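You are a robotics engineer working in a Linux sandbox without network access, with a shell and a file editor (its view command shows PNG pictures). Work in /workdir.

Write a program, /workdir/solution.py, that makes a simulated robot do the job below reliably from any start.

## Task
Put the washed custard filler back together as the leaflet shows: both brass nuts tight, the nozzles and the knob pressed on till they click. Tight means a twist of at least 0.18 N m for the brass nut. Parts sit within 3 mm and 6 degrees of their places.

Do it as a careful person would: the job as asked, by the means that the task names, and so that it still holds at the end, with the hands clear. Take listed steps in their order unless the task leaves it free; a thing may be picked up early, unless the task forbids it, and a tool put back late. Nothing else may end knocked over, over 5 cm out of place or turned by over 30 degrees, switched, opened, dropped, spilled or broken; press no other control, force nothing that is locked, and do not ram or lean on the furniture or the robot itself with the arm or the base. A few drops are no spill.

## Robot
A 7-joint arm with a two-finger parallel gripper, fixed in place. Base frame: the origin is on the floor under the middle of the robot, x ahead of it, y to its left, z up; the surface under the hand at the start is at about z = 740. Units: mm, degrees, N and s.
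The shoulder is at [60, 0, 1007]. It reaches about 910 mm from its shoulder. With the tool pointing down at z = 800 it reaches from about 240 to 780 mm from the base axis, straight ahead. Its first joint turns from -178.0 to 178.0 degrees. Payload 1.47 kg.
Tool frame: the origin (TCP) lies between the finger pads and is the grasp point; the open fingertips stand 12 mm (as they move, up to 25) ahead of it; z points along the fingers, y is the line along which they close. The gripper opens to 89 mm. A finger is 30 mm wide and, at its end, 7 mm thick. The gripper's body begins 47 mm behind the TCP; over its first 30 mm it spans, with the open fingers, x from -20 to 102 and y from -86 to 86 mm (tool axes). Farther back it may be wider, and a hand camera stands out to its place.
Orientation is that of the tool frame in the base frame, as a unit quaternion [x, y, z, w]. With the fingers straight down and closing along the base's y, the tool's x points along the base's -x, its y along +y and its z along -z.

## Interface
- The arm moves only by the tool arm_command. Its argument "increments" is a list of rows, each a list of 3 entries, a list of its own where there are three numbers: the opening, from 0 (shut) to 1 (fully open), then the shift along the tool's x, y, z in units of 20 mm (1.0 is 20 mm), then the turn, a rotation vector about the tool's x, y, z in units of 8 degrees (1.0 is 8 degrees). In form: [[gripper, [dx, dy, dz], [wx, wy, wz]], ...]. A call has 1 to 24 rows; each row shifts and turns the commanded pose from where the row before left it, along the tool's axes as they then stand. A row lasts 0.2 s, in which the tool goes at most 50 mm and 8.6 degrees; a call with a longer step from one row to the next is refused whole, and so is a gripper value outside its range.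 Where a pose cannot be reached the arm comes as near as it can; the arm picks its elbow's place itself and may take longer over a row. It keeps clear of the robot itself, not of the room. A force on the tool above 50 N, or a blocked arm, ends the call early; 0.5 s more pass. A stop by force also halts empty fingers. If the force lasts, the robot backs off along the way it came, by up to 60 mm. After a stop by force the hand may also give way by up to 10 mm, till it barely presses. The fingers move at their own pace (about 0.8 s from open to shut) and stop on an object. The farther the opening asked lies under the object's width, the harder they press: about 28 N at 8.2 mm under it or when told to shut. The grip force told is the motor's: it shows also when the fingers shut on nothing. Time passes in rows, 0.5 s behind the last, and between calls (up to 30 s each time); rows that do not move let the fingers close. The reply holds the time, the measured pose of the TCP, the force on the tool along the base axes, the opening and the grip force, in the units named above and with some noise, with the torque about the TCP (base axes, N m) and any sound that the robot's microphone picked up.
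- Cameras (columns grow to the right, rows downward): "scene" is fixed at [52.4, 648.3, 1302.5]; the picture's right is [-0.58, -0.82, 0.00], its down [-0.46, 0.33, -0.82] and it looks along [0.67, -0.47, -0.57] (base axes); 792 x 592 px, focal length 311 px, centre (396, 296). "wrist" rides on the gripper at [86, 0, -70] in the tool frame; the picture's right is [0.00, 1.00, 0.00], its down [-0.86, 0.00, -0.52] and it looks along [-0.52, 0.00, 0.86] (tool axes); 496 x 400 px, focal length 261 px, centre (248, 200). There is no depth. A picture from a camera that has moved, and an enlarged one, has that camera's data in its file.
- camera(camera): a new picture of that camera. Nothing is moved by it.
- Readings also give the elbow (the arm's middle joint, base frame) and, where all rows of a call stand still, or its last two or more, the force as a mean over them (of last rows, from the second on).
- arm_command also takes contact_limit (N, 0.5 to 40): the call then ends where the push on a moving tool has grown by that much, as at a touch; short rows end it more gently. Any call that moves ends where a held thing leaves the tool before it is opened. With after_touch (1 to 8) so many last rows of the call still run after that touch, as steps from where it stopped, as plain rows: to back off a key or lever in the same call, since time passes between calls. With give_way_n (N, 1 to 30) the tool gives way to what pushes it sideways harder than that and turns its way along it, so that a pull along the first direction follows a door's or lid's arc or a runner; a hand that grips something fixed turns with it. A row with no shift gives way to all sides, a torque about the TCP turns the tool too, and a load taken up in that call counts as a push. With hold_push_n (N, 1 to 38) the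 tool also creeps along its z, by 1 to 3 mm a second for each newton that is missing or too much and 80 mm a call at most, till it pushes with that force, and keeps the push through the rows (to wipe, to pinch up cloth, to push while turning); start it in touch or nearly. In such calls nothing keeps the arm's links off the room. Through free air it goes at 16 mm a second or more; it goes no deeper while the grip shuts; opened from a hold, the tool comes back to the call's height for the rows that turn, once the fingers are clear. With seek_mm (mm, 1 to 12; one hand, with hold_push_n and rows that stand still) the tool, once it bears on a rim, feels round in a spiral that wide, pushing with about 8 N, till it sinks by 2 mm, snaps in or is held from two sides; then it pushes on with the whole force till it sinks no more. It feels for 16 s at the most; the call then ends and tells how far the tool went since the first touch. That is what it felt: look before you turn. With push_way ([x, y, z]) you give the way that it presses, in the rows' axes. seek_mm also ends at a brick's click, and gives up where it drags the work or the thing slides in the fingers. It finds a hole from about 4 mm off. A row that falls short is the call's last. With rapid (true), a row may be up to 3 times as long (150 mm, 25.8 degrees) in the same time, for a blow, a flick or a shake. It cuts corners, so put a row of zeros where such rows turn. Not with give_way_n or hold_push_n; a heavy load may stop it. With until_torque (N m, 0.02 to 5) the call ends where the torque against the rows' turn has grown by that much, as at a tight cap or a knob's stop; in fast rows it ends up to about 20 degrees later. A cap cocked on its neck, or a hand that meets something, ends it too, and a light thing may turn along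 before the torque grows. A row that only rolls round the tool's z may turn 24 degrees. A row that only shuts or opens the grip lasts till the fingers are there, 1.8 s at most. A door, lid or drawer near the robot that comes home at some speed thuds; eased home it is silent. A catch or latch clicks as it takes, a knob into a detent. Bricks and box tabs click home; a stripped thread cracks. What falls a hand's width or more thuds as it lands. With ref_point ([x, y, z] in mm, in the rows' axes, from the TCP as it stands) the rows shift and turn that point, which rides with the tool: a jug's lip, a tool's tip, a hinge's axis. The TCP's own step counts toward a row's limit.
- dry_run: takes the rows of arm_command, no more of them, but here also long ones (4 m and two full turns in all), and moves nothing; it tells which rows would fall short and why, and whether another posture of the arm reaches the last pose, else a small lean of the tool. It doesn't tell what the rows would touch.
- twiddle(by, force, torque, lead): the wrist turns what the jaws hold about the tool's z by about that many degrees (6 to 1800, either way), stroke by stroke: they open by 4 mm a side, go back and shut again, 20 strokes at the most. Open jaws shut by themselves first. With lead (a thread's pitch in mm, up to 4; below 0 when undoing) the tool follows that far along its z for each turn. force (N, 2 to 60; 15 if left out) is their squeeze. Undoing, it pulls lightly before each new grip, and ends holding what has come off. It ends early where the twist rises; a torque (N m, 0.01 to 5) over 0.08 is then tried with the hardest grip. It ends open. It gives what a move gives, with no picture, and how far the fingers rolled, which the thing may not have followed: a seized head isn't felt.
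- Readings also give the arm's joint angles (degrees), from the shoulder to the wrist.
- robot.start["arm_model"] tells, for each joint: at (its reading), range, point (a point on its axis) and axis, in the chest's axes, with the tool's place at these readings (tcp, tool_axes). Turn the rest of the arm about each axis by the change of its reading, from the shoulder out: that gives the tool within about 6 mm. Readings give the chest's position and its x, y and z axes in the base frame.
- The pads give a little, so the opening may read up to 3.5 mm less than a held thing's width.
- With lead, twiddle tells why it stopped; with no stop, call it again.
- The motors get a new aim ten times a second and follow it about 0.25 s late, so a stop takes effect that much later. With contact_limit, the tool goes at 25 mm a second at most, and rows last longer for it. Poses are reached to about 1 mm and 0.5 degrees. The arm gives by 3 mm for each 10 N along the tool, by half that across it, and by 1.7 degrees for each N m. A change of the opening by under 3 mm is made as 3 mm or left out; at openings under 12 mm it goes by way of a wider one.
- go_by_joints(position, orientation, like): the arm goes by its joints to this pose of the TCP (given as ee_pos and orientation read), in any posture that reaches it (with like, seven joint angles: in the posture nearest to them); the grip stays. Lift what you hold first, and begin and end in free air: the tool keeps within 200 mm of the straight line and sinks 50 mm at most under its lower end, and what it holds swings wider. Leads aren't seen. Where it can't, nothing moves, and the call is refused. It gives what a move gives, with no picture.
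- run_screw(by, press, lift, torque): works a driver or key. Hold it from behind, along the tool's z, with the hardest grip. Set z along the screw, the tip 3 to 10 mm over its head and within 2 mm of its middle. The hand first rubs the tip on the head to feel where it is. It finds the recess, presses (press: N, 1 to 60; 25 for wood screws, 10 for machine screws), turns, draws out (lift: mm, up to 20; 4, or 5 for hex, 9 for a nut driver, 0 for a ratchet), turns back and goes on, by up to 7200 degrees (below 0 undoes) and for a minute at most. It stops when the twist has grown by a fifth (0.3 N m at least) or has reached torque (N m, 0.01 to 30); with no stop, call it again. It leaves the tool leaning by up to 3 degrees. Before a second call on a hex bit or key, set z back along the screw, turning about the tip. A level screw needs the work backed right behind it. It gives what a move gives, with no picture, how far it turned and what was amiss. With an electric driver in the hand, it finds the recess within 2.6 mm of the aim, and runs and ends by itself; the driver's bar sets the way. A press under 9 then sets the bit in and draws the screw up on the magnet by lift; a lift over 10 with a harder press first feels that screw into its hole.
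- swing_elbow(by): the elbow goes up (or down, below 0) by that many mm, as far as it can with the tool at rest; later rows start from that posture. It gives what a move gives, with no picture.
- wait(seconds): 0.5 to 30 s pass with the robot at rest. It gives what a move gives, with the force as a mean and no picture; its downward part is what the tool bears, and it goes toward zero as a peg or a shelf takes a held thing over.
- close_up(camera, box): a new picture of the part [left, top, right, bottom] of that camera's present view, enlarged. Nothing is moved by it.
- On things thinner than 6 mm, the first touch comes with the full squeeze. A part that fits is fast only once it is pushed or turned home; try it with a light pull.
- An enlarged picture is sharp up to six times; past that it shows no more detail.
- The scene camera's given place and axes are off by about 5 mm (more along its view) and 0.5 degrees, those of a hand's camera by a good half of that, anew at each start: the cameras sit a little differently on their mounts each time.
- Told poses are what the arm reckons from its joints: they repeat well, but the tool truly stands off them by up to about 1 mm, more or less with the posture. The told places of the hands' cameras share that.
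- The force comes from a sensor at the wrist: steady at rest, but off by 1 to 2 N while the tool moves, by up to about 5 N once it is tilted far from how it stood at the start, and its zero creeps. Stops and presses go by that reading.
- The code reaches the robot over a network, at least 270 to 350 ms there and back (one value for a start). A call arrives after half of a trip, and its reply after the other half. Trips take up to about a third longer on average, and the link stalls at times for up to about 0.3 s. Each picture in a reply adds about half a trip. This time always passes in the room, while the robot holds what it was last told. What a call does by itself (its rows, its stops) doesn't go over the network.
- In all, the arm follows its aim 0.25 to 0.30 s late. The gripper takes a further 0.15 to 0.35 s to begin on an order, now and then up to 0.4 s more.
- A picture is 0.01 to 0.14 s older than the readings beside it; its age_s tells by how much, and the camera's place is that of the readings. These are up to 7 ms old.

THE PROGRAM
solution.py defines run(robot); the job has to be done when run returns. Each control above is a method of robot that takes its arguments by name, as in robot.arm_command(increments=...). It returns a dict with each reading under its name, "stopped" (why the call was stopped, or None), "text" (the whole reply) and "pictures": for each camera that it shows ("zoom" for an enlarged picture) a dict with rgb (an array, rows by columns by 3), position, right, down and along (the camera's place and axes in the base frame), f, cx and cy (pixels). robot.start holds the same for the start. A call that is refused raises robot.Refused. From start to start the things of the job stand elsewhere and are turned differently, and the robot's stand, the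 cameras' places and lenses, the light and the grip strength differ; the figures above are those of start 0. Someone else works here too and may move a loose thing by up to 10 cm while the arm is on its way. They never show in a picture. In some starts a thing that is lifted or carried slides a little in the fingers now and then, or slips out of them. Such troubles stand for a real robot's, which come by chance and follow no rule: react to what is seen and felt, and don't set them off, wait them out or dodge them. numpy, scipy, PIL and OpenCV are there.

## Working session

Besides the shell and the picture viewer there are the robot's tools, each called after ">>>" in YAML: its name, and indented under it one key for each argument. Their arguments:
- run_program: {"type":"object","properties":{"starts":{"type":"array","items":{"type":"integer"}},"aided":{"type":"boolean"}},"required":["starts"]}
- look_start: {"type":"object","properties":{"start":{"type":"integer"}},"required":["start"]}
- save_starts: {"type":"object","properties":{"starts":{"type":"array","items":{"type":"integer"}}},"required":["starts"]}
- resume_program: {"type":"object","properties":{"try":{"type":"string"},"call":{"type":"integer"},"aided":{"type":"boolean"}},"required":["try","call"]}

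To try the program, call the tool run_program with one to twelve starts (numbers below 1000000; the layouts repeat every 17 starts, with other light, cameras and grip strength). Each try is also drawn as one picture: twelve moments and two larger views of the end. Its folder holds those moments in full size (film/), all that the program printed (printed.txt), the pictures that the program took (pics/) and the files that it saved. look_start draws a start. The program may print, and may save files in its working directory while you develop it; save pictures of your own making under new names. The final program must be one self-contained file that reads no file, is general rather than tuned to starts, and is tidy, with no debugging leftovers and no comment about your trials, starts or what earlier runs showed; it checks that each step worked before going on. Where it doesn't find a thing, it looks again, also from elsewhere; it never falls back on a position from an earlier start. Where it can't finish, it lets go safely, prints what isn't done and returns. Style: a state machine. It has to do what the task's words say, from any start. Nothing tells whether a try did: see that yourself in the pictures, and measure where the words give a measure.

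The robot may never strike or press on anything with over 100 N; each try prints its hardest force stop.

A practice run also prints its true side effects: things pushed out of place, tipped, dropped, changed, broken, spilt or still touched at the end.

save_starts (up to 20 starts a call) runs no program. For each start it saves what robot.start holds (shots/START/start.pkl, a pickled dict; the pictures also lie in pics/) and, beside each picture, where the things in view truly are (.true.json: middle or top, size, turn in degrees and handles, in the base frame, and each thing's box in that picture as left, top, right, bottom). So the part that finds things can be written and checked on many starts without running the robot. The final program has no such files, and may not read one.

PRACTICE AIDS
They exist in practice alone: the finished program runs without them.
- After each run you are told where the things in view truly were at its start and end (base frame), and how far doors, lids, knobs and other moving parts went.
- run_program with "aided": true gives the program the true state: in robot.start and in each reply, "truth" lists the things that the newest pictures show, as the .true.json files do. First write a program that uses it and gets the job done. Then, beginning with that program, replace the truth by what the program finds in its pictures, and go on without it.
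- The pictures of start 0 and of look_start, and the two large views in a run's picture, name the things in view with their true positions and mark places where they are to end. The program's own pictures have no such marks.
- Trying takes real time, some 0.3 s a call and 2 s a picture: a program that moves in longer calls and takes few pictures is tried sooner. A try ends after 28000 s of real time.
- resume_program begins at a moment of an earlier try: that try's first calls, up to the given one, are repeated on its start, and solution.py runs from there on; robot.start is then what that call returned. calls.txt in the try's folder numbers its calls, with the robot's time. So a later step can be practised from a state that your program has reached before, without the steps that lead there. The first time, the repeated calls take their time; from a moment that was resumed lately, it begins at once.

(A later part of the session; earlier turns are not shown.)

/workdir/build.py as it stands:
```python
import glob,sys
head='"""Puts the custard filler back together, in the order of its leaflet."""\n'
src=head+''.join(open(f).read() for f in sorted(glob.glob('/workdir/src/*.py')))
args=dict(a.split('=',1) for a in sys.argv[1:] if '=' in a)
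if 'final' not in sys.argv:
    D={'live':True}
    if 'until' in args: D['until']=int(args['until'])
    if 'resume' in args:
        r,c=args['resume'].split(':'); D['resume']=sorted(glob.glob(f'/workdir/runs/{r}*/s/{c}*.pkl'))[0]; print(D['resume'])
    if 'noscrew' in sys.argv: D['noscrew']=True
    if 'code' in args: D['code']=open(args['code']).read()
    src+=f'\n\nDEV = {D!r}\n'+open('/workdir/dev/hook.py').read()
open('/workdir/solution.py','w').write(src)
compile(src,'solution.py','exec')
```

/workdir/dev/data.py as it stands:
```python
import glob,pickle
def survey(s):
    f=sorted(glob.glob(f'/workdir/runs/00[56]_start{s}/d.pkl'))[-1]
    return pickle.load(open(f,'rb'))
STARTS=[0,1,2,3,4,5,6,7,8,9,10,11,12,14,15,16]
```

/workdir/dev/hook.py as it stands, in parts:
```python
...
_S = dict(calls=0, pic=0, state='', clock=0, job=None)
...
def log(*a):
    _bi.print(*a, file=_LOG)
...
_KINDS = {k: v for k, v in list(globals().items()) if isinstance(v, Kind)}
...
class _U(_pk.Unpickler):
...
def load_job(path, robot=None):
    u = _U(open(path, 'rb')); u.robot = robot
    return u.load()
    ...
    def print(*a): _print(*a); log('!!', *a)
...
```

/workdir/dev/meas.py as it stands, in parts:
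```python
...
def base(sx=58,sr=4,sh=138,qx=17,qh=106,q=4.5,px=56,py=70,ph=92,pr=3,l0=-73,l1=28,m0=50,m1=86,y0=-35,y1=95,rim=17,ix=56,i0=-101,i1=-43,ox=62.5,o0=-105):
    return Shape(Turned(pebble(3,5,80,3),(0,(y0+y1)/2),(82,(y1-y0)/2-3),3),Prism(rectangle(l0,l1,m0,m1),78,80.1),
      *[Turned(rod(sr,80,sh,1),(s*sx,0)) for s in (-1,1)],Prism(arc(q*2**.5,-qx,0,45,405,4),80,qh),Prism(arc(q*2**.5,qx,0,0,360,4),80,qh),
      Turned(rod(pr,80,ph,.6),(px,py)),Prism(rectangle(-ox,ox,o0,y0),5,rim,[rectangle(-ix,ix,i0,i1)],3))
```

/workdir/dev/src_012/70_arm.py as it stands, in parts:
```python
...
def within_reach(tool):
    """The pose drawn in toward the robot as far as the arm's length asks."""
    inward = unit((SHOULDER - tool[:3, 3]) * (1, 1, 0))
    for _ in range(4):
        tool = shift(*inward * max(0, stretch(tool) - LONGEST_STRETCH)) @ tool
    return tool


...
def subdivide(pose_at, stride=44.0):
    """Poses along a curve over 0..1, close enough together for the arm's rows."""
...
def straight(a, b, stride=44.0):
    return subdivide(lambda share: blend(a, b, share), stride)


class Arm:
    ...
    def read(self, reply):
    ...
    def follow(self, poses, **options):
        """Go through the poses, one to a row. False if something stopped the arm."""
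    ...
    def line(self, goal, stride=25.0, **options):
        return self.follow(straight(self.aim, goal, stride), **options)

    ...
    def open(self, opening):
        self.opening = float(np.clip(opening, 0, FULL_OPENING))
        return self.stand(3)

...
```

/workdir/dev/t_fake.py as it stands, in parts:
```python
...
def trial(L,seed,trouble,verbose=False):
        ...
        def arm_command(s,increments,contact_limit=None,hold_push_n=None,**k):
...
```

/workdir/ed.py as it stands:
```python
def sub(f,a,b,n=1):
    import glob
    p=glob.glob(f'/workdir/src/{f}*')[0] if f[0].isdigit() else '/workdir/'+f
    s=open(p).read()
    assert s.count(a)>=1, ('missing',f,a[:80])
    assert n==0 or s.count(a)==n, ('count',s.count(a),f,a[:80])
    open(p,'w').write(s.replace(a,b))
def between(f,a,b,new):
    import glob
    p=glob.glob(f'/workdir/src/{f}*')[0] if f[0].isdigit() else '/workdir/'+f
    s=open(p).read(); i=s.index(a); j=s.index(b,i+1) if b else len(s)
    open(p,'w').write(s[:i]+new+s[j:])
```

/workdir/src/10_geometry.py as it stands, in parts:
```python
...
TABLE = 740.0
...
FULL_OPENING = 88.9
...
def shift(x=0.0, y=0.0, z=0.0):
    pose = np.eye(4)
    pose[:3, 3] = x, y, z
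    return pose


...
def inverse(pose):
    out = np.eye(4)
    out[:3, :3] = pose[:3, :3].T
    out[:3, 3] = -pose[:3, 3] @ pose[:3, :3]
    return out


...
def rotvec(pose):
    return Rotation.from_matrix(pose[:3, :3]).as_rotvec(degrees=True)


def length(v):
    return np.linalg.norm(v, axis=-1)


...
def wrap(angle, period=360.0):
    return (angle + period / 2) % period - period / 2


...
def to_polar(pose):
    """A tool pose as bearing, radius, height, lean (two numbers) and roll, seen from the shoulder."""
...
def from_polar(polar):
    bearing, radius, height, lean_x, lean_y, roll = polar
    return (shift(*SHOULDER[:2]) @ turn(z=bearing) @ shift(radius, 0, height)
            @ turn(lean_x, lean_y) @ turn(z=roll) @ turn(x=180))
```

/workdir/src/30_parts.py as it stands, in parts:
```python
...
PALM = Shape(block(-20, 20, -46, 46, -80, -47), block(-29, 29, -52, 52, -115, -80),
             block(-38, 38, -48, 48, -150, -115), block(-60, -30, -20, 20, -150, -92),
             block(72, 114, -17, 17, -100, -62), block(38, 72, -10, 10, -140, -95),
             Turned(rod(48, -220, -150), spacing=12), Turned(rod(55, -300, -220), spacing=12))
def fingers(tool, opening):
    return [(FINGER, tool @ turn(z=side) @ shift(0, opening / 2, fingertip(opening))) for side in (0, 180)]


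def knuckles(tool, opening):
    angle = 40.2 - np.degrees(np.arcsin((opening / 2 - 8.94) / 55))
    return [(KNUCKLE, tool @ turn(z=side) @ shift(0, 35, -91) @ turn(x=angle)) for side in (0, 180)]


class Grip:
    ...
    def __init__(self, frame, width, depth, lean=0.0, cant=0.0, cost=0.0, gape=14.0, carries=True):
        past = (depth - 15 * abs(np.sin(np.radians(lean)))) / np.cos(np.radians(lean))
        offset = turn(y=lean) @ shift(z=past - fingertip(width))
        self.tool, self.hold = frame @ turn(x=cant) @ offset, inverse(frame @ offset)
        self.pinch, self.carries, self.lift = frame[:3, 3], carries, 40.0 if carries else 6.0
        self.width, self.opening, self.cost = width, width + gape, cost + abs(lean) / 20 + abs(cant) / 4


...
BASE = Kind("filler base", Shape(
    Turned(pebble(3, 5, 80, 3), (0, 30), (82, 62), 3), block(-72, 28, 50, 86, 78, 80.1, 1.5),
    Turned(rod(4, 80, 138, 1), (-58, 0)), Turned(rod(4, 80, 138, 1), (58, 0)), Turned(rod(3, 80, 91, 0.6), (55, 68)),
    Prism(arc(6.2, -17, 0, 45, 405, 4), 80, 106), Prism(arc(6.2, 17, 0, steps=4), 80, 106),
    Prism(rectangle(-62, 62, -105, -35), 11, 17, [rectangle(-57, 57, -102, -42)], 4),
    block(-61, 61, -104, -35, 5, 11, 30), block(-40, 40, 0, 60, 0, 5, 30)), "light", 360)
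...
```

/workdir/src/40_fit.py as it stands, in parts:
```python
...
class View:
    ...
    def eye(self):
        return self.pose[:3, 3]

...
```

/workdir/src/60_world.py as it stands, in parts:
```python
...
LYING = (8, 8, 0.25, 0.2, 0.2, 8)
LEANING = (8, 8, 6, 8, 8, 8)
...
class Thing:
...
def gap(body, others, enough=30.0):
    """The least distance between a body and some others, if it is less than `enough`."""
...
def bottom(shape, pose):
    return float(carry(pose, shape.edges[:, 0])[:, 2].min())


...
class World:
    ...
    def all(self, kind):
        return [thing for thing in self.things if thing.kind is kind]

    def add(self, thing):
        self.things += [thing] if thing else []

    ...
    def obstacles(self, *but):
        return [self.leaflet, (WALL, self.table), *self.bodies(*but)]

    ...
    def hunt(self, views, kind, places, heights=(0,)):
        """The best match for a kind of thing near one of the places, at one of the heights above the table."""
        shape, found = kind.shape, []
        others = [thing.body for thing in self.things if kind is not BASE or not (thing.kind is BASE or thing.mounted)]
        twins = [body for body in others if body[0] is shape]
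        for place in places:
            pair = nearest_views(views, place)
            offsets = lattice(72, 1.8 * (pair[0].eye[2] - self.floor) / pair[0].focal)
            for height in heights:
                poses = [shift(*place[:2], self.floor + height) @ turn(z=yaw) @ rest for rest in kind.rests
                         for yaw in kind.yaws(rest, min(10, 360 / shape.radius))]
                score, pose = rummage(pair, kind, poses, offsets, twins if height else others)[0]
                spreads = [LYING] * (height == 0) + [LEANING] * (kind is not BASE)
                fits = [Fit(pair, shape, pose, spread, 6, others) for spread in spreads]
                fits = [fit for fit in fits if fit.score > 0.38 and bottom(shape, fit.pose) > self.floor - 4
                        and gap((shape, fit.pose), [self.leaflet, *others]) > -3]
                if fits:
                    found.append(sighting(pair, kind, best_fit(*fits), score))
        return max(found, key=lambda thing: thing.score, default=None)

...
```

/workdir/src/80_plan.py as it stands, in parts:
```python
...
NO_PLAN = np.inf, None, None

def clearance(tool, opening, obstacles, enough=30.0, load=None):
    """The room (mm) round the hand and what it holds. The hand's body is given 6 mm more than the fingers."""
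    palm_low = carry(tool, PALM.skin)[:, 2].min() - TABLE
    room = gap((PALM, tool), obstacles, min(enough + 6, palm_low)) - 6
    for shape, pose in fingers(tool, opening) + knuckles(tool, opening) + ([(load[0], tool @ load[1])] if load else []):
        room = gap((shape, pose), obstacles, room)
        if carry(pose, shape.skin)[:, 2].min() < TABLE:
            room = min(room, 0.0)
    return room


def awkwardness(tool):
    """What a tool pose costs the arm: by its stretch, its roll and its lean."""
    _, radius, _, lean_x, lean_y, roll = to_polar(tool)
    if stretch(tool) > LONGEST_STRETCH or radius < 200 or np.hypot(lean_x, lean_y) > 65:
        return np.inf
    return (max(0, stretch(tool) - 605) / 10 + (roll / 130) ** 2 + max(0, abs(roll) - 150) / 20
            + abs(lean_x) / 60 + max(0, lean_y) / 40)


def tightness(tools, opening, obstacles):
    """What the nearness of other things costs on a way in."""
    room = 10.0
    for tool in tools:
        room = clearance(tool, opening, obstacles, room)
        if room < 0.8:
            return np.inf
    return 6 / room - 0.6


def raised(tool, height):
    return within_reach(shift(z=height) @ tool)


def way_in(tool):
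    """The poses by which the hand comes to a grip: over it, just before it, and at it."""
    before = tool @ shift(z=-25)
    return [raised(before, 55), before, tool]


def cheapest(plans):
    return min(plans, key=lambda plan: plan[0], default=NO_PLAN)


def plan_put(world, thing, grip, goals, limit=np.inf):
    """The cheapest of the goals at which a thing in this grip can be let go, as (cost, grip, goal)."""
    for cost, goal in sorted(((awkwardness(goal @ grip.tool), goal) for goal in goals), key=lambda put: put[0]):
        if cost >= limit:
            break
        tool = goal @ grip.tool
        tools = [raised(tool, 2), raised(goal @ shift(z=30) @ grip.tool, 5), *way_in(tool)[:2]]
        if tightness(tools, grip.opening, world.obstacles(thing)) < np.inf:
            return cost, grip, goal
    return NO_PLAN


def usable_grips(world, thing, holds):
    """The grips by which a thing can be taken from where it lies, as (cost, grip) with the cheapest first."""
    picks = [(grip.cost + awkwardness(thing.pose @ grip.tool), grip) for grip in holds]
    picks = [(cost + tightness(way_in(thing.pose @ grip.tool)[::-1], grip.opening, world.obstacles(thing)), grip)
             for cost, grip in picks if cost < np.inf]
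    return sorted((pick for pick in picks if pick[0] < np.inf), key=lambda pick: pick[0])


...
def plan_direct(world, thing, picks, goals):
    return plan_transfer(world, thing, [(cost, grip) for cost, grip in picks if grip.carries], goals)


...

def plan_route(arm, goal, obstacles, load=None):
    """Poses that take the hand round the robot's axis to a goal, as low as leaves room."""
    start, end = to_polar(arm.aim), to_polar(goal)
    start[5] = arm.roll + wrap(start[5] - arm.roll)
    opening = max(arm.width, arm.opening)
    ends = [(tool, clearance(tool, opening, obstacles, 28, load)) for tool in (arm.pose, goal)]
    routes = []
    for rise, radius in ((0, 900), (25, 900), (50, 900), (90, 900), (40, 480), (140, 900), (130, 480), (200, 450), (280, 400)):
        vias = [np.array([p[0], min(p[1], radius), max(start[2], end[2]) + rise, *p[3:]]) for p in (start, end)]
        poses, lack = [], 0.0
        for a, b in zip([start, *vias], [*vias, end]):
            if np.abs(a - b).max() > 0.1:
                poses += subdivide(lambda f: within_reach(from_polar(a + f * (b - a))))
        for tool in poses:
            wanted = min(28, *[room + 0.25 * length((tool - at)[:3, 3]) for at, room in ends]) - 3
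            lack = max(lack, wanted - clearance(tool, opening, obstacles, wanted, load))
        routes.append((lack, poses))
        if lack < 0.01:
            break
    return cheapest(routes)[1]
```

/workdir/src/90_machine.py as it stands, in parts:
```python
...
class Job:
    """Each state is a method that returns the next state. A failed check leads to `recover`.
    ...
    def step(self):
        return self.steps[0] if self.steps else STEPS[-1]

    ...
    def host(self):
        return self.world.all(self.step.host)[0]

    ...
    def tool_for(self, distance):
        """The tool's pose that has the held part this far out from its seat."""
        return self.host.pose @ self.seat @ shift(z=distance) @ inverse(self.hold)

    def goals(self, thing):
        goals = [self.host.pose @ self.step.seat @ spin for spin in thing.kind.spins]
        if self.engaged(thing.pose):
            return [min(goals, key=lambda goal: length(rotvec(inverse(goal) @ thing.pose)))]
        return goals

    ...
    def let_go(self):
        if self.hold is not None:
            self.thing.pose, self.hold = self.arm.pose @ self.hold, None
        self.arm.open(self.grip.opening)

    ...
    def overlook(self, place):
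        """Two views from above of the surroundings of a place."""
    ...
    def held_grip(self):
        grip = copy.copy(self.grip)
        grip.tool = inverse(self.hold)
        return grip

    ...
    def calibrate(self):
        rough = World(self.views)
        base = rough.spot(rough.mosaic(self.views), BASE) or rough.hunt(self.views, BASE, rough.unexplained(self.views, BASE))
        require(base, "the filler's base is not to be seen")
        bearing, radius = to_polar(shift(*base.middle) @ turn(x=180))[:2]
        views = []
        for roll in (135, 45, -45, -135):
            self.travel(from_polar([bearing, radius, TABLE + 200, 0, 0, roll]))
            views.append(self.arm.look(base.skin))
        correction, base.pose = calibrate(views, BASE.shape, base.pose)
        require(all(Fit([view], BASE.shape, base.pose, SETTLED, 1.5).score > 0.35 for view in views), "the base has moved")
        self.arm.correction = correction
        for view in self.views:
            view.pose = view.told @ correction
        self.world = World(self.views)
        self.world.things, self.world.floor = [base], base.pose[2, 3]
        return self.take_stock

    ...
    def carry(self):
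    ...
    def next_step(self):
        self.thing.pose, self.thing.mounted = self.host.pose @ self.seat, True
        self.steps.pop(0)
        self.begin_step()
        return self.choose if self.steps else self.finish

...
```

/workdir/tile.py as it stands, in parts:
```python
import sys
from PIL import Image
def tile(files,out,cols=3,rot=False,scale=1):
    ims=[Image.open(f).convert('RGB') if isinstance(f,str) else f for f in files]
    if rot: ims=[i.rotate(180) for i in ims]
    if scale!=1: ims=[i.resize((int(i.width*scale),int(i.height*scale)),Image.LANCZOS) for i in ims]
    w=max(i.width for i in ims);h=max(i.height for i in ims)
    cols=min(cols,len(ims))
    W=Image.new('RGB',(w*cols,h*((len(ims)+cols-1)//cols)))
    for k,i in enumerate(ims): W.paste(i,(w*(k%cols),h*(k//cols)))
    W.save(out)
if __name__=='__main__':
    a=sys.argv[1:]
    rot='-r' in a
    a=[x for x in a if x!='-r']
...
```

```bash
cd /workdir && cp -r src dev/src_015 && cat > /tmp/e.py <<'E'
from ed import *
sub('60','''                spreads = [LYING] * (height == 0) + [LEANING] * (kind is not BASE)
''','''                spreads = [LYING] * bool(height == 0) + [LEANING] * (kind is not BASE)
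''')
sub('90','[base], base.pose[2, 3]','[base], float(base.pose[2, 3])')
between('80','def clearance(','def awkwardness','''def lowest(tool, opening, load=None):
    """The height of the lowest point of the hand and what it holds. The hand's body is given 6 mm more room."""
    bodies = fingers(tool, opening) + knuckles(tool, opening) + ([(load[0], tool @ load[1])] if load else [])
    return min(bottom(PALM, tool) - 6, *[carry(pose, shape.skin)[:, 2].min() for shape, pose in bodies])


def clearance(tool, opening, obstacles, enough=30.0, load=None):
    """The room (mm) round the hand and what it holds."""
    depth = lowest(tool, opening, load) - TABLE
    room = gap((PALM, tool), obstacles, (enough if depth > 0 else min(depth, enough)) + 6) - 6
    for body in fingers(tool, opening) + knuckles(tool, opening) + ([(load[0], tool @ load[1])] if load else []):
        room = gap(body, obstacles, room)
    return room


''')
between('80','def tightness(','def raised','''def tightness(tools, opening, obstacles, least=0.8):
    """What the nearness of other things costs on a way in."""
    room = 10.0
    for tool in tools:
        room = clearance(tool, opening, obstacles, room)
        if room < least:
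            return np.inf
    return 6 / max(room, 0.5) - 0.6


''')
between('80','def plan_put(','def usable_grips','''def plan_put(world, thing, grip, goals, limit=np.inf):
    """The cheapest of the goals at which a thing in this grip can be let go, as (cost, grip, goal)."""
    for cost, goal in sorted(((awkwardness(goal @ grip.tool), goal) for goal in goals), key=lambda put: put[0]):
        if cost >= limit:
            break
        tool = goal @ grip.tool
        tools = [raised(tool, 2), raised(goal @ shift(z=30) @ grip.tool, 5), *way_in(tool)[:2]]
        squeeze = tightness(tools, grip.opening, world.obstacles(thing), grip.least_room)
        if squeeze < np.inf:
            return cost + squeeze / 4, grip, goal
    return NO_PLAN


''')
s=open('src/80_plan.py').read()
s=s[:s.index('def plan_route')]+'''def routes(start, end, laden):
    """Ways between two polar poses as lists of corners, the lowest first. A load stays low for as long as it can."""
    for rise, radius in ((0, 900), (25, 900), (50, 900), (90, 900), (40, 480), (140, 900), (130, 480), (260, 420)):
        top = max(start[2], end[2]) + rise
        for share in (0.85, 0.75, 0.65, 0.55, 0.4, 0.25, 0.1, 0) if laden and top > start[2] + 20 else (0,):
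            foot = np.array([*(start + share * (end - start))[:2], start[2], *end[3:]]) if share else start
            yield [start, foot, *[np.array([p[0], min(p[1], radius), top, *p[3:]]) for p in (foot, end)], end]


def plan_route(arm, goal, obstacles, load=None):
    """Poses that take the hand round the robot's axis to a goal, as low as leaves room."""
    start, end = to_polar(arm.aim), to_polar(goal)
    start[5] = arm.roll + wrap(start[5] - arm.roll)
    opening = max(arm.width, arm.opening)
    ends = [(tool, clearance(tool, opening, obstacles, 28, load)) for tool in (arm.pose, goal)]
    floor = min(TABLE + 25, *[lowest(tool, opening, load) for tool, _ in ends]) - 3
    best = np.inf, []
    for corners in routes(start, end, load):
        poses, lack = [], 0.0
        for a, b in zip(corners, corners[1:]):
            if np.abs(a - b).max() > 0.1:
                poses += subdivide(lambda share: within_reach(from_polar(a + share * (b - a))))
        for tool in poses:
            wanted = min(28, *[room + 0.25 * length((tool - at)[:3, 3]) for at, room in ends]) - 3
            lack = max(lack, wanted - clearance(tool, opening, obstacles, wanted, load),
                       floor - lowest(tool, opening, load))
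            if lack > best[0] - 1:
                break
        else:
            best = lack, poses
        if best[0] < 1:
            break
    return best[1]

'''
open('src/80_plan.py','w').write(s)
sub('30','''carries, 40.0 if carries else 6.0
''','''carries, 40.0 if carries else 6.0
        self.least_room = 0.8
''')
sub('90','''        grip.tool = inverse(self.hold)
''','''        grip.tool, grip.least_room = inverse(self.hold), -1.0
''')
E
PYTHONPATH=. python3 /tmp/e.py; cat ed.py; cat > /tmp/d.py <<'E'
import sys; sys.argv=['x']; __name__='x'
exec(open('/workdir/dev/t_fake.py').read())
import builtins
pr=plan_route
def plan_route(arm,goal,obs,load=None):
    p=pr(arm,goal,obs,load)
    if load: builtins.print([n for n,v in _KINDS.items() if v.shape is load[0]][0],' '.join('%.0f'%(bottom(load[0],t@load[1])-TABLE) for t in p))
    return p
builtins.print(trial(9,1,0))
E
python3 /tmp/d.py
```

```text
def sub(f,a,b,n=1):
    import glob
    p=glob.glob(f'/workdir/src/{f}*')[0] if f[0].isdigit() else '/workdir/'+f
    s=open(p).read()
    assert s.count(a)>=1, ('missing',f,a[:80])
    assert n==0 or s.count(a)==n, ('count',s.count(a),f,a[:80])
    open(p,'w').write(s.replace(a,b))
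def between(f,a,b,new):
    import glob
    p=glob.glob(f'/workdir/src/{f}*')[0] if f[0].isdigit() else '/workdir/'+f
    s=open(p).read(); i=s.index(a); j=s.index(b,i+1) if b else len(s)
    open(p,'w').write(s[:i]+new+s[j:])
KNOB 80 119 159 159 159 159 159 159 159 134 109
TRAY 40 40 40 40 40 40 40 40 40 40 70 100 130 130 130 130 130 98 66 34
WEAR_PLATE 53 52 52 52 52 52 52 52 52 53 53 53 53 53 53 54 54 54 54 54 54 96 139 181 181 181 181 181 181 181 156
ROTOR 74 107 141 174 174 174 174 174 174 174 174 174 174 174 174 174 174 174 174 174 149 124
ROTOR 74 107 141 174 174 173 173 173 172 172 172 172 172 172 172 172 172 172 173 173 173 174 174 149 124
HOUSING 75 111 146 181 181 181 181 181 181 156
GASKET 94 137 180 180 180 180 180 180 180 180 180 180 180 180 181 181 181 181 181 181 181 181 181 181 181 181 181 181 156
COVER 52 52 53 53 95 138 181 181 181 181 181 181 181 156
NUT 40 40 75 110 146 181 181 181 181 181 156
NUT 75 110 146 181 181 181 181 181 181 156
NOZZLE 73 106 139 139 139 139 139 139 139 114 89
NOZZLE 40 40 40 64 89 89 89 89
HOPPER 76 112 148 184 220 212 204 198 192 188 185 183 177 172 168 166 165 165 167 170 175 181 156
FOLLOWER 40 40 40 81 122 163 203 244 285 285 285 285 285 285 285 285 285 260
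LID 40 40 40 40 40 40 81 121 162 203 244 285 285 285 285 285 285 260
L9 seed 1 left 0 calls 174 pics 95 cpu 23 :: 
```

```bash
cd /workdir && cat > /tmp/e.py <<'E'
from ed import *
between('80','def routes(',None,'''def plan_route(arm, goal, obstacles, load=None):
    """Poses that take the hand up, round the robot's axis and down to a goal. A load is carried as low as it can be."""
    start, end = to_polar(arm.aim), to_polar(goal)
    start[5] = arm.roll + wrap(start[5] - arm.roll)
    stages = [start, np.append(start[:3] + 0.3 * (end - start)[:3], end[3:]), end] if load else [start, end]
    opening = max(arm.width, arm.opening)
    ends = [(tool, clearance(tool, opening, obstacles, 28, load)) for tool in (arm.pose, goal)]
    floor = min(TABLE + 25, *[lowest(tool, opening, load) for tool, _ in ends]) - 3

    def lack(tool, wanted):
        wanted = min(wanted, *[room - 3 + 0.25 * length((tool - at)[:3, 3]) for at, room in ends])
        return max(wanted - clearance(tool, opening, obstacles, wanted, load), floor - lowest(tool, opening, load))

    def leg(a, b):
        return subdivide(lambda share: within_reach(from_polar(a + share * (b - a)))) if np.abs(a - b).max() > 0.1 else []

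    def sunk(tool):
        while tool[2, 3] > min(start[2], end[2]) + 6 and lack(shift(z=-10) @ tool, 15) < 1:
            tool = shift(z=-10) @ tool
        return tool[2, 3]

    routes = []
    for rise, radius in ((0, 900), (25, 900), (50, 900), (90, 900), (40, 480), (140, 900), (130, 480), (260, 420)):
        vias = [np.array([p[0], min(p[1], radius), max(start[2], end[2]) + rise, *p[3:]]) for p in stages]
        up, *across, down = [leg(a, b) for a, b in zip([start, *vias], [*vias, end])]
        across = sum(across, [])
        routes.append((max([0] + [lack(tool, 25) for tool in up + across + down]), up, across, down))
        if routes[-1][0] < 1:
            break
    _, up, across, down = cheapest(routes)
    if not load or len(across) < 2:
        return up + across + down
    heights = np.array([start[2], *map(sunk, across[:-1]), end[2]])
    heights = np.minimum(np.maximum.accumulate(heights), np.maximum.accumulate(heights[::-1])[::-1])
    return stairs([shift(z=height - tool[2, 3]) @ tool for height, tool in zip(heights, [arm.aim, *across[:-1], goal])])


def stairs(tools):
    """Poses that join the given ones, climbing before going on and going on before coming down."""
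    poses = []
    for a, b in zip(tools, tools[1:]):
        climb = b[2, 3] - a[2, 3]
        corners = [shift(z=climb - 10) @ a] if climb > 15 else [shift(z=-climb - 10) @ b] if climb < -15 else []
        for near, far in zip([a, *corners], [*corners, b]):
            poses += straight(near, far, 47)
    return poses

''')
E
PYTHONPATH=. python3 /tmp/e.py; python3 /tmp/d.py
```

```text
KNOB 40 40 49 89 99 124 149 159 149 129 119 109
TRAY 40 40 40 40 40 40 40 40 40 40 40 40 40 40 34
WEAR_PLATE 53 52 52 52 52 52 52 52 52 53 53 53 53 53 53 54 54 54 54 54 54 54 54 91 101 126 151 161 161 161 156
ROTOR 44 44 44 44 44 44 44 44 44 44 44 64 74 74 74 74 94 104 144 154 144 124
ROTOR 44 43 43 52 52 52 52 52 52 52 52 52 53 53 73 83 84 94 104 144 154 144 124 124
HOUSING 66 91 101 126 151 161 161 161 161 156
GASKET 51 51 51 51 60 60 60 60 60 61 61 61 61 61 61 61 61 61 61 61 61 61 61 91 121 131 151 161 161 156 156
COVER 52 52 53 53 53 53 87 121 131 151 161 161 161 156
NUT 41 41 41 66 91 101 141 151 156
NUT 61 71 71 71 71 71 71 106 141 151 161 156
NOZZLE 40 40 40 59 69 69 69 79 89
NOZZLE 40 40 40 59 69 69 79 89
HOPPER 31 23 25 30 26 23 27 22 28 25 25 26 29 34 41 41 41 41 51 81 111 121 151 161 161 156
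FOLLOWER 43 45 45 45 45 45 85 95 133 170 208 245 255 265 265 260
LID 45 45 45 45 45 45 45 85 125 165 175 215 255 265 265 260
L9 seed 1 left 0 calls 175 pics 95 cpu 17 :: 
```

```bash
cd /workdir && cat > /tmp/c.py <<'E'
import pickle, os
rng=np.random.default_rng(int(abs(robot.start['ee_pos'][0])*10))
def carry_(self):
    _, grip, goal = plan_direct(self.world, self.thing, [(0, self.held_grip())], self.goals(self.thing))
    if not grip: return self.set_down
    self.seat = inverse(self.host.pose) @ goal
    poses = plan_route(self.arm, self.tool_for(self.step.lead_in + 18), self.world.obstacles(self.thing), (self.thing.kind.shape, self.hold))
    hs=[bottom(self.thing.kind.shape,p@self.hold)-TABLE for p in poses]
    idx=[i for i,h in enumerate(hs[:-1]) if h>75] or [len(hs)//2]
    i=int(rng.choice(idx)); poses=(poses+[poses[-1]]*3)[:i+3]
    if len(poses)>20: self.arm.follow(poses[:-20]); poses=poses[-20:]
    steps=[inverse(a)@b for a,b in zip([self.arm.aim,*poses],poses)]
    rows=[[0 if k<len(steps)-4 else self.grip.opening/FULL_OPENING,(s[:3,3]/20).tolist(),(rotvec(s)/8).tolist()] for k,s in enumerate(steps)]
    self.arm.opening=self.grip.opening
    self.arm.read(self.robot.arm_command(increments=rows))
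    at=carry(poses[-3]@self.hold,self.thing.kind.shape.middle)
    self.let_go(); self.arm.opening=FULL_OPENING
    self.arm.line(raised(self.arm.aim,60),40)
    views=self.overlook(at)
    tr=[t for t in (_S.get('truth') or []) ]
    os.makedirs('d',exist_ok=True)
    pickle.dump(dict(kind=self.thing.kind.name,at=at,views=[v.n for v in views],truth=tr),open(f'd/{views[0].n}.pkl','wb'))
    log('DROP',self.thing.kind.name,at,hs[i],[v.n for v in views])
    return self.next_step
carry_.__name__='carry'; Job.carry=carry_
_adv=Job.advance
def advance(self,state):
    if self.setbacks>=3 and self.world:
        if self.grip: self.let_go()
        self.arm.line(raised(self.arm.aim,40))
        self.thing=self.thing or Thing(self.step.kind,np.eye(4))
        if self.thing not in self.world.things: self.world.add(self.thing)
        self.seat=self.step.seat
        return self.next_step()
    return _adv(self,state)
Job.advance=advance
E
python3 build.py noscrew code=/tmp/c.py; python3 dev/t_fake.py "[6,8]" "[0]" 0; cat shots/0/pics/000_wrist.true.json | head -c 700
```

```text
L6 seed 0 left 0 calls 180 pics 95 cpu 29 :: 
L8 seed 0 left 0 calls 192 pics 98 cpu 26 :: 
{"time_s": 0.0, "things": [{"name": "custard filler base", "centre": [501.0, 19.0, 809.0], "size": [170.0, 200.0, 138.0], "yaw": -92.0, "tilt": 0, "foot_top_z": [740.0, 878.0], "box": [107, 113, 234, 252]}, {"name": "wear plate", "centre": [388.0, 401.0, 756.0], "size": [146.0, 58.0, 6.0], "yaw": -93.0, "tilt": 0, "foot_top_z": [753.0, 759.0], "box": [386, 80, 496, 130]}, {"name": "pump gasket", "centre": [478.0, 396.0, 755.0], "size": [146.0, 58.0, 4.0], "yaw": -93.0, "tilt": 0, "foot_top_z": [753.0, 757.0], "box": [368, 145, 470, 184]}, {"name": "pump cover", "centre": [568.0, 391.0, 765.0], "size": [146.0, 58.0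, 24.0], "yaw": -93.0, "tilt": 0, "foot_top_z": [753.0, 777.0], "box": [353, 19
```

>>> run_program:
  starts: [21,24,28,29]
  aided: true

```text
start 21: the program ran to its end; ended at 535 s after 281 calls; force stops 0; side effects: fill nut1 was dropped, not set down; fill lid was dropped, not set down; fill nut0 was dropped, not set down; picture: runs/016_start21/film.png
truly, at the start (base frame, mm): custard filler base middle [465.0, 337.0, 809.0], turned -45.0 degrees; wear plate middle [67.0, 517.0, 756.0], turned -49.0 degrees; pump gasket middle [135.0, 576.0, 755.0], turned -49.0 degrees; pump cover middle [230.0, 660.0, 763.0], turned -52.0 degrees; pump housing middle [363.0, 511.0, 752.0], turned -49.0 degrees; lobe rotor middle [304.0, 393.0, 751.0], turned -81.0 degrees; lobe rotor middle [322.0, 261.0, 751.0], turned -131.0 degrees; hopper middle [610.0, 231.0, 805.0], turned -41.0 degrees; follower plate middle [705.0, 42.0, 769.0], turned -128.0 degrees; hopper lid middle [648.0, -106.0, 757.0], turned 17.0 degrees; drip tray middle [552.0, 68.0, 750.0], turned 37.0 degrees; brass nut middle [160.0, 436.0, 747.0], turned -118.0 degrees; filling nozzle middle [461.0, 139.0, 747.0], turned -35.0 degrees; brass nut middle [213.0, 384.0, 747.0], turned 4.0 degrees; filling nozzle middle [488.0, 90.0, 747.0], turned -49.0 degrees; dose knob middle [404.0, 179.0, 749.0], turned 83.0 degrees
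truly, at the end (base frame, mm): custard filler base middle [465.0, 337.0, 809.0], turned -45.0 degrees; wear plate middle [339.0, 441.0, 743.0], turned 144.0 degrees; pump gasket middle [372.0, 453.0, 785.0], turned 153.0 degrees; pump cover middle [389.0, 516.0, 776.0], turned -27.0 degrees; pump housing middle [392.0, 494.0, 752.0], turned -39.0 degrees; lobe rotor middle [454.0, 371.0, 836.0], turned -154.0 degrees; lobe rotor middle [316.0, 361.0, 751.0], turned -129.0 degrees; hopper middle [593.0, 447.0, 791.0], turned 145.0 degrees; follower plate middle [552.0, 245.0, 779.0], turned -106.0 degrees; hopper lid middle [519.0, 94.0, 757.0], turned 90.0 degrees; drip tray middle [165.0, -151.0, 56.0], turned -144.0 degrees; brass nut middle [360.0, 410.0, 753.0], turned -133.0 degrees; filling nozzle middle [456.0, 189.0, 747.0], turned -160.0 degrees; brass nut middle [362.0, 369.0, 747.0], turned -28.0 degrees; dose knob middle [540.0, 324.0, 829.0], turned 89.0 degrees; hopper stand middle [611.0, 230.0, 749.0], turned 138.0 degrees
lobe rotor, pick: it is not where it was
lobe rotor, search: the arm fell short
lobe rotor, search: the arm fell short
filling nozzle, approach: it is not where it was
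filling nozzle, search: it is not to be seen
filling nozzle, sweep: the arm fell short
The custard filler is assembled.
left 0 t 535.0 real 865 cpu 69

start 24: the program ran to its end; ended at 502 s after 267 calls; force stops 0; side effects: fill rotor0 on the floor; fill drip on the floor; picture: runs/016_start24/film.png
truly, at the start (base frame, mm): custard filler base middle [500.0, 322.0, 809.0], turned -46.0 degrees; wear plate middle [187.0, 502.0, 756.0], turned -41.0 degrees; pump gasket middle [247.0, 570.0, 755.0], turned -41.0 degrees; pump cover middle [306.0, 637.0, 765.0], turned -41.0 degrees; pump housing middle [405.0, 492.0, 752.0], turned -45.0 degrees; lobe rotor middle [279.0, 327.0, 751.0], turned 88.0 degrees; lobe rotor middle [376.0, 383.0, 751.0], turned 135.0 degrees; hopper middle [768.0, 322.0, 800.0], turned -152.0 degrees; follower plate middle [852.0, 192.0, 769.0], turned -179.0 degrees; hopper lid middle [719.0, -24.0, 757.0], turned 117.0 degrees; drip tray middle [661.0, 104.0, 750.0], turned 46.0 degrees; brass nut middle [440.0, 557.0, 747.0], turned 94.0 degrees; filling nozzle middle [521.0, 161.0, 747.0], turned -45.0 degrees; brass nut middle [224.0, 376.0, 747.0], turned -24.0 degrees; filling nozzle middle [612.0, 182.0, 747.0], turned -55.0 degrees; dose knob middle [415.0, 217.0, 749.0], turned 121.0 degrees
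truly, at the end (base frame, mm): custard filler base middle [500.0, 322.0, 809.0], turned -46.0 degrees; wear plate middle [354.0, 437.0, 743.0], turned -25.0 degrees; pump gasket middle [452.0, 389.0, 824.0], turned 155.0 degrees; pump cover middle [446.0, 453.0, 811.0], turned -32.0 degrees; pump housing middle [417.0, 468.0, 756.0], turned -54.0 degrees; lobe rotor middle [264.0, 384.0, 751.0], turned 24.0 degrees; hopper middle [585.0, 327.0, 880.0], turned -141.0 degrees; follower plate middle [687.0, 315.0, 778.0], turned -174.0 degrees; hopper lid middle [596.0, 194.0, 757.0], turned 95.0 degrees; brass nut middle [474.0, 475.0, 747.0], turned 48.0 degrees; filling nozzle middle [513.0, 144.0, 747.0], turned 126.0 degrees; brass nut middle [196.0, 371.0, 747.0], turned 4.0 degrees; filling nozzle middle [558.0, 248.0, 747.0], turned 136.0 degrees; dose knob middle [507.0, 278.0, 829.0], turned 110.0 degrees; hopper stand middle [695.0, 246.0, 749.0], turned 139.0 degrees
lobe rotor, approach: it is not where it was
brass nut, approach: it is not where it was
brass nut, search: the arm fell short
brass nut, search: the arm fell short
The custard filler is assembled.
left 0 t 502.0 real 839 cpu 59

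start 28: the program ran to its end; ended at 524 s after 289 calls; force stops 0; side effects: none; picture: runs/016_start28/film.png
truly, at the start (base frame, mm): custard filler base middle [379.0, 339.0, 809.0], turned -43.0 degrees; wear plate middle [32.0, 522.0, 756.0], turned -40.0 degrees; pump gasket middle [90.0, 591.0, 755.0], turned -40.0 degrees; pump cover middle [73.0, 696.0, 761.0], turned 149.0 degrees; pump housing middle [304.0, 540.0, 752.0], turned -46.0 degrees; lobe rotor middle [187.0, 497.0, 751.0], turned -129.0 degrees; lobe rotor middle [251.0, 201.0, 751.0], turned 63.0 degrees; hopper middle [589.0, 438.0, 800.0], turned -169.0 degrees; follower plate middle [698.0, 103.0, 769.0], turned -82.0 degrees; hopper lid middle [606.0, -7.0, 757.0], turned -46.0 degrees; drip tray middle [500.0, 95.0, 750.0], turned 32.0 degrees; brass nut middle [265.0, 418.0, 747.0], turned 66.0 degrees; filling nozzle middle [399.0, 159.0, 747.0], turned -67.0 degrees; brass nut middle [240.0, 465.0, 747.0], turned 88.0 degrees; filling nozzle middle [429.0, 118.0, 747.0], turned -45.0 degrees; dose knob middle [133.0, 410.0, 749.0], turned -72.0 degrees
truly, at the end (base frame, mm): custard filler base middle [379.0, 339.0, 809.0], turned -43.0 degrees; wear plate middle [247.0, 304.0, 753.0], turned -62.0 degrees; pump gasket middle [263.0, 493.0, 750.0], turned 156.0 degrees; pump cover middle [391.0, 421.0, 843.0], turned 102.0 degrees; pump housing middle [390.0, 517.0, 766.0], turned -44.0 degrees; lobe rotor middle [341.0, 398.0, 831.0], turned -144.0 degrees; lobe rotor middle [323.0, 314.0, 762.0], turned 79.0 degrees; hopper middle [546.0, 542.0, 793.0], turned -164.0 degrees; follower plate middle [557.0, 340.0, 769.0], turned -93.0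 degrees; hopper lid middle [499.0, 236.0, 769.0], turned -18.0 degrees; drip tray middle [390.0, 246.0, 765.0], turned -43.0 degrees; brass nut middle [252.0, 432.0, 747.0], turned 58.0 degrees; filling nozzle middle [370.0, 165.0, 747.0], turned 35.0 degrees; brass nut middle [239.0, 464.0, 747.0], turned 88.0 degrees; filling nozzle middle [418.0, 183.0, 747.0], turned -117.0 degrees; hopper stand middle [548.0, 244.0, 749.0], turned 135.0 degrees
brass nut, approach: it is not where it was
brass nut, approach: it is not where it was
brass nut, approach: it is not where it was
filling nozzle, approach: it is not where it was
The custard filler is assembled.
left 0 t 523.9 real 871 cpu 69

start 29: the program ran to its end; ended at 542 s after 298 calls; force stops 0; side effects: none; picture: runs/016_start29/film.png
truly, at the start (base frame, mm): custard filler base middle [354.0, 379.0, 809.0], turned -40.0 degrees; wear plate middle [-54.0, 555.0, 756.0], turned -50.0 degrees; pump gasket middle [15.0, 613.0, 755.0], turned -50.0 degrees; pump cover middle [27.0, 742.0, 760.0], turned -37.0 degrees; pump housing middle [234.0, 546.0, 752.0], turned -29.0 degrees; lobe rotor middle [78.0, 495.0, 751.0], turned -117.0 degrees; lobe rotor middle [177.0, 445.0, 751.0], turned 128.0 degrees; hopper middle [561.0, 307.0, 805.0], turned -41.0 degrees; follower plate middle [624.0, 114.0, 769.0], turned 12.0 degrees; hopper lid middle [503.0, -1.0, 757.0], turned 63.0 degrees; drip tray middle [467.0, 129.0, 750.0], turned 48.0 degrees; brass nut middle [210.0, 279.0, 747.0], turned -9.0 degrees; filling nozzle middle [341.0, 177.0, 747.0], turned -55.0 degrees; brass nut middle [130.0, 400.0, 747.0], turned 109.0 degrees; filling nozzle middle [372.0, 132.0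, 747.0], turned -39.0 degrees; dose knob middle [456.0, 230.0, 749.0], turned 160.0 degrees
truly, at the end (base frame, mm): custard filler base middle [354.0, 379.0, 809.0], turned -40.0 degrees; wear plate middle [291.0, 483.0, 743.0], turned 51.0 degrees; pump gasket middle [219.0, 529.0, 772.0], turned -18.0 degrees; pump cover middle [298.0, 510.0, 814.0], turned -25.0 degrees; pump housing middle [252.0, 517.0, 757.0], turned -30.0 degrees; lobe rotor middle [239.0, 376.0, 756.0], turned -108.0 degrees; lobe rotor middle [188.0, 497.0, 756.0], turned 112.0 degrees; hopper middle [385.0, 253.0, 788.0], turned -34.0 degrees; follower plate middle [479.0, 301.0, 765.0], turned -54.0 degrees; hopper lid middle [510.0, 236.0, 757.0], turned 84.0 degrees; drip tray middle [277.0, 214.0, 750.0], turned 120.0 degrees; brass nut middle [345.0, 304.0, 758.0], turned -37.0 degrees; filling nozzle middle [336.0, 166.0, 747.0], turned -41.0 degrees; brass nut middle [213.0, 423.0, 747.0], turned 122.0 degrees; filling nozzle middle [281.0, 305.0, 761.0], turned -113.0 degrees; dose knob middle [475.0, 169.0, 749.0], turned -89.0 degrees
brass nut, pick: it is not where it was
filling nozzle, pick: the fingers met something
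filling nozzle, pick: the fingers met something
filling nozzle, pick: the fingers met something
filling nozzle, pick: the fingers met something
The custard filler is assembled.
left 0 t 541.6 real 881 cpu 64
```

```bash
cd /workdir && cat > dev/drops.py <<'E'
exec(open('/workdir/dev/env.py').read())
import re
def drops():
    out=[]
    for d in sorted(glob.glob('/workdir/runs/016*')):
        for f in sorted(glob.glob(d+'/d/*.pkl'),key=lambda f:int(f.split('/')[-1][:-4])):
            e=pickle.load(open(f,'rb')); e['dir']=d
            job=load_job(sorted(glob.glob(f"{d}/s/{e['views'][1]}_next_step.pkl"))[0]); e['job']=job
            others=[t for t in job.world.all(job.thing.kind) if t is not job.thing]
            c=[t for t in e['truth'] if t['name']==e['kind']]
            e['c']=c
            out.append(e)
    return out
if __name__=='__main__':
    for e in drops():
        print(e['dir'][-2:],e['views'][0],e['kind'][-7:],e['at'].round(),[(np.round(np.array(t['centre'])-e['at']*(1,1,0)-(0,0,740)).astype(int).tolist(),t['tilt']) for t in e['c']])
E
python3 dev/drops.py; grep -h "fell short" -B1 runs/016*/log.txt | grep "#" | cut -c1-260
```

```text
21 45 se knob [555. 349. 886.] [([-15, -25, 89], 0)]
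21 60 ip tray [485. 109. 790.] [([-8, -12, 22], 13)]
21 76 r plate [411. 395. 903.] [([-61, 34, 43], 34)]
21 91 e rotor [456. 352. 894.] [([-2, 19, 96], 90), ([-134, -91, 11], 0)]
21 120 housing [396. 484. 852.] [([-4, 10, 12], 90)]
21 136  gasket [420. 404. 902.] [([-48, 49, 45], 31)]
21 151 p cover [409. 482. 852.] [([-20, 34, 36], 0)]
21 166 ass nut [390. 399. 887.] [([-30, 11, 13], 0), ([-177, -15, 7], 0)]
21 181 ass nut [406. 354. 897.] [([-46, 56, 13], 0), ([-44, 15, 7], 0)]
21 233  nozzle [436. 214. 828.] [([20, -25, 7], 96), ([54, -122, 7], 96)]
21 248 hopper [505. 321. 960.] [([88, 126, 51], 90)]
21 263 r plate [583. 247. 974.] [([-26, -4, 40], 16)]
21 278 per lid [ 564.  226. 1001.] [([-45, -132, 17], 180)]
24 45 se knob [529. 292. 909.] [([-22, -13, 89], 0)]
24 60 ip tray [478. 117. 785.] [([-138, -155, -712], 90)]
24 76 r plate [476. 352. 905.] [([-122, 85, 3], 180)]
24 91 e rotor [451. 343. 906.] [([-130, -3, 11], 0), ([-187, 41, 11], 0)]
24 116 e rotor [479. 324. 876.] [([56, -568, -729], 180), ([-215, 60, 11], 0)]
24 131 housing [441. 442. 879.] [([-22, 27, 16], 83)]
24 147  gasket [482. 360. 904.] [([-27, 29, 84], 22)]
24 162 p cover [482. 391. 914.] [([-34, 58, 73], 31)]
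24 189 ass nut [518. 398. 869.] [([-44, 77, 7], 0), ([-322, -27, 7], 0)]
24 204  nozzle [516. 242. 908.] [([5, -81, 7], 96), ([119, 66, 7], 96)]
24 219  nozzle [477. 213. 828.] [([50, -60, 7], 96), ([158, 95, 7], 96)]
24 234 hopper [574. 331. 952.] [([11, -4, 140], 0)]
24 249 r plate [678. 287. 925.] [([9, 27, 38], 13)]
24 264 per lid [613. 212. 955.] [([-17, -18, 17], 0)]
28 46 se knob [436. 372. 858.] [([-27, 11, 89], 0)]
28 62 ip tray [368. 272. 851.] [([37, -39, 21], 12)]
28 77 r plate [329. 398. 905.] [([-82, -94, 13], 159)]
28 92 e rotor [371. 354. 896.] [([-28, 46, 91], 0), ([-120, -153, 11], 0)]
28 107 e rotor [318. 263. 830.] [([25, 137, 91], 0), ([5, 51, 22], 180)]
28 122 housing [353. 443. 904.] [([37, 74, 26], 64)]
28 138  gasket [269. 488. 830.] [([-6, 5, 10], 16)]
28 153 p cover [374. 374. 914.] [([18, 47, 103], 16)]
28 190 ass nut [286. 392. 883.] [([-34, 40, 7], 0), ([-47, 72, 7], 0)]
28 226  nozzle [324. 269. 828.] [([78, -121, 7], 96), ([89, -65, 23], 77)]
28 241  nozzle [362. 218. 828.] [([8, -53, 7], 96), ([56, -35, 7], 96)]
28 256 hopper [590. 439. 876.] [([-44, 103, 53], 87)]
28 271 r plate [521. 284. 865.] [([36, 56, 29], 0)]
28 286 per lid [476. 264. 933.] [([23, -28, 29], 16)]
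29 45 se knob [459. 279. 838.] [([8, -40, 9], 0)]
29 60 ip tray [313. 327. 841.] [([5, -88, 10], 0)]
29 75 r plate [305. 435. 904.] [([-10, 45, 18], 31)]
29 90 e rotor [269. 425. 896.] [([-191, 70, 11], 0), ([-80, 73, 16], 90)]
29 106 e rotor [280. 436. 895.] [([-12, -11, 35], 90), ([-91, 62, 16], 90)]
29 121 housing [258. 525. 853.] [([-6, -8, 17], 89)]
29 136  gasket [220. 526. 863.] [([-1, 3, 32], 8)]
29 151 p cover [302. 512. 873.] [([-4, -3, 74], 25)]
29 177 ass nut [246. 421. 849.] [([7, -212, 7], 0), ([-33, 2, 7], 0)]
29 192 ass nut [376. 322. 888.] [([-31, -18, 18], 0), ([-163, 101, 7], 0)]
29 219  nozzle [299. 297. 828.] [([44, -122, 7], 96), ([-17, 7, 21], 88)]
29 265 hopper [499. 338. 876.] [([-40, -82, 52], 90)]
29 280 r plate [483. 304. 895.] [([13, 17, 38], 13)]
29 295 per lid [ 451.  261. 1002.] [([59, -25, 17], 180)]
   #101 t214.3 arm_command[9]  p[330.1, 212.7, 959.3] F[0.0, 0.4, 0.2] T[-0.08, 0.01, 0.05] w88.4 g0.1 J7 -20.9 :: out of reach, approached as far as the arm can: row 7 (row 7: the arm would meet the robot's body; short by 7.0 mm and 4.0 degrees)
   #105 t220.7 arm_command[4]  p[330.1, 212.8, 960.3] F[-0.1, 0.3, 0.2] T[-0.06, -0.01, 0.04] w88.8 g0.0 J7 -20.8 :: out of reach, approached as far as the arm can: row 2 (row 2: the arm would meet the robot's body; short by 12.0 mm and 5.0 degrees)
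   #217 t421.6 arm_command[6]  p[-115.4, 325.5, 1069.7] F[-0.2, 0.2, 0.4] T[-0.1, -0.03, 0.04] w88.4 g0.1 J7 20.1 :: out of reach, approached as far as the arm can: row 5 (row 5: the arm would meet the robot's body; short by 40.0 mm and 6.0 degrees)
   #170 t343.8 arm_command[6]  p[224.8, 373.0, 960.9] F[0.1, -0.1, 0.2] T[0.01, 0.0, -0.01] w88.8 g0.0 J7 -22.7 :: out of reach, approached as far as the arm can: row 2 (row 2: the arm would meet the robot's body; short by 15.0 mm and 6.0 degrees)
   #174 t350.4 arm_command[7]  p[225.4, 372.0, 1040.4] F[0.1, -0.6, 0.0] T[0.09, 0.01, -0.01] w88.3 g0.1 J7 -20.0 :: out of reach, approached as far as the arm can: row 1 (row 1: the arm would meet the robot's body; short by 17.0 mm and 6.0 degrees)
```

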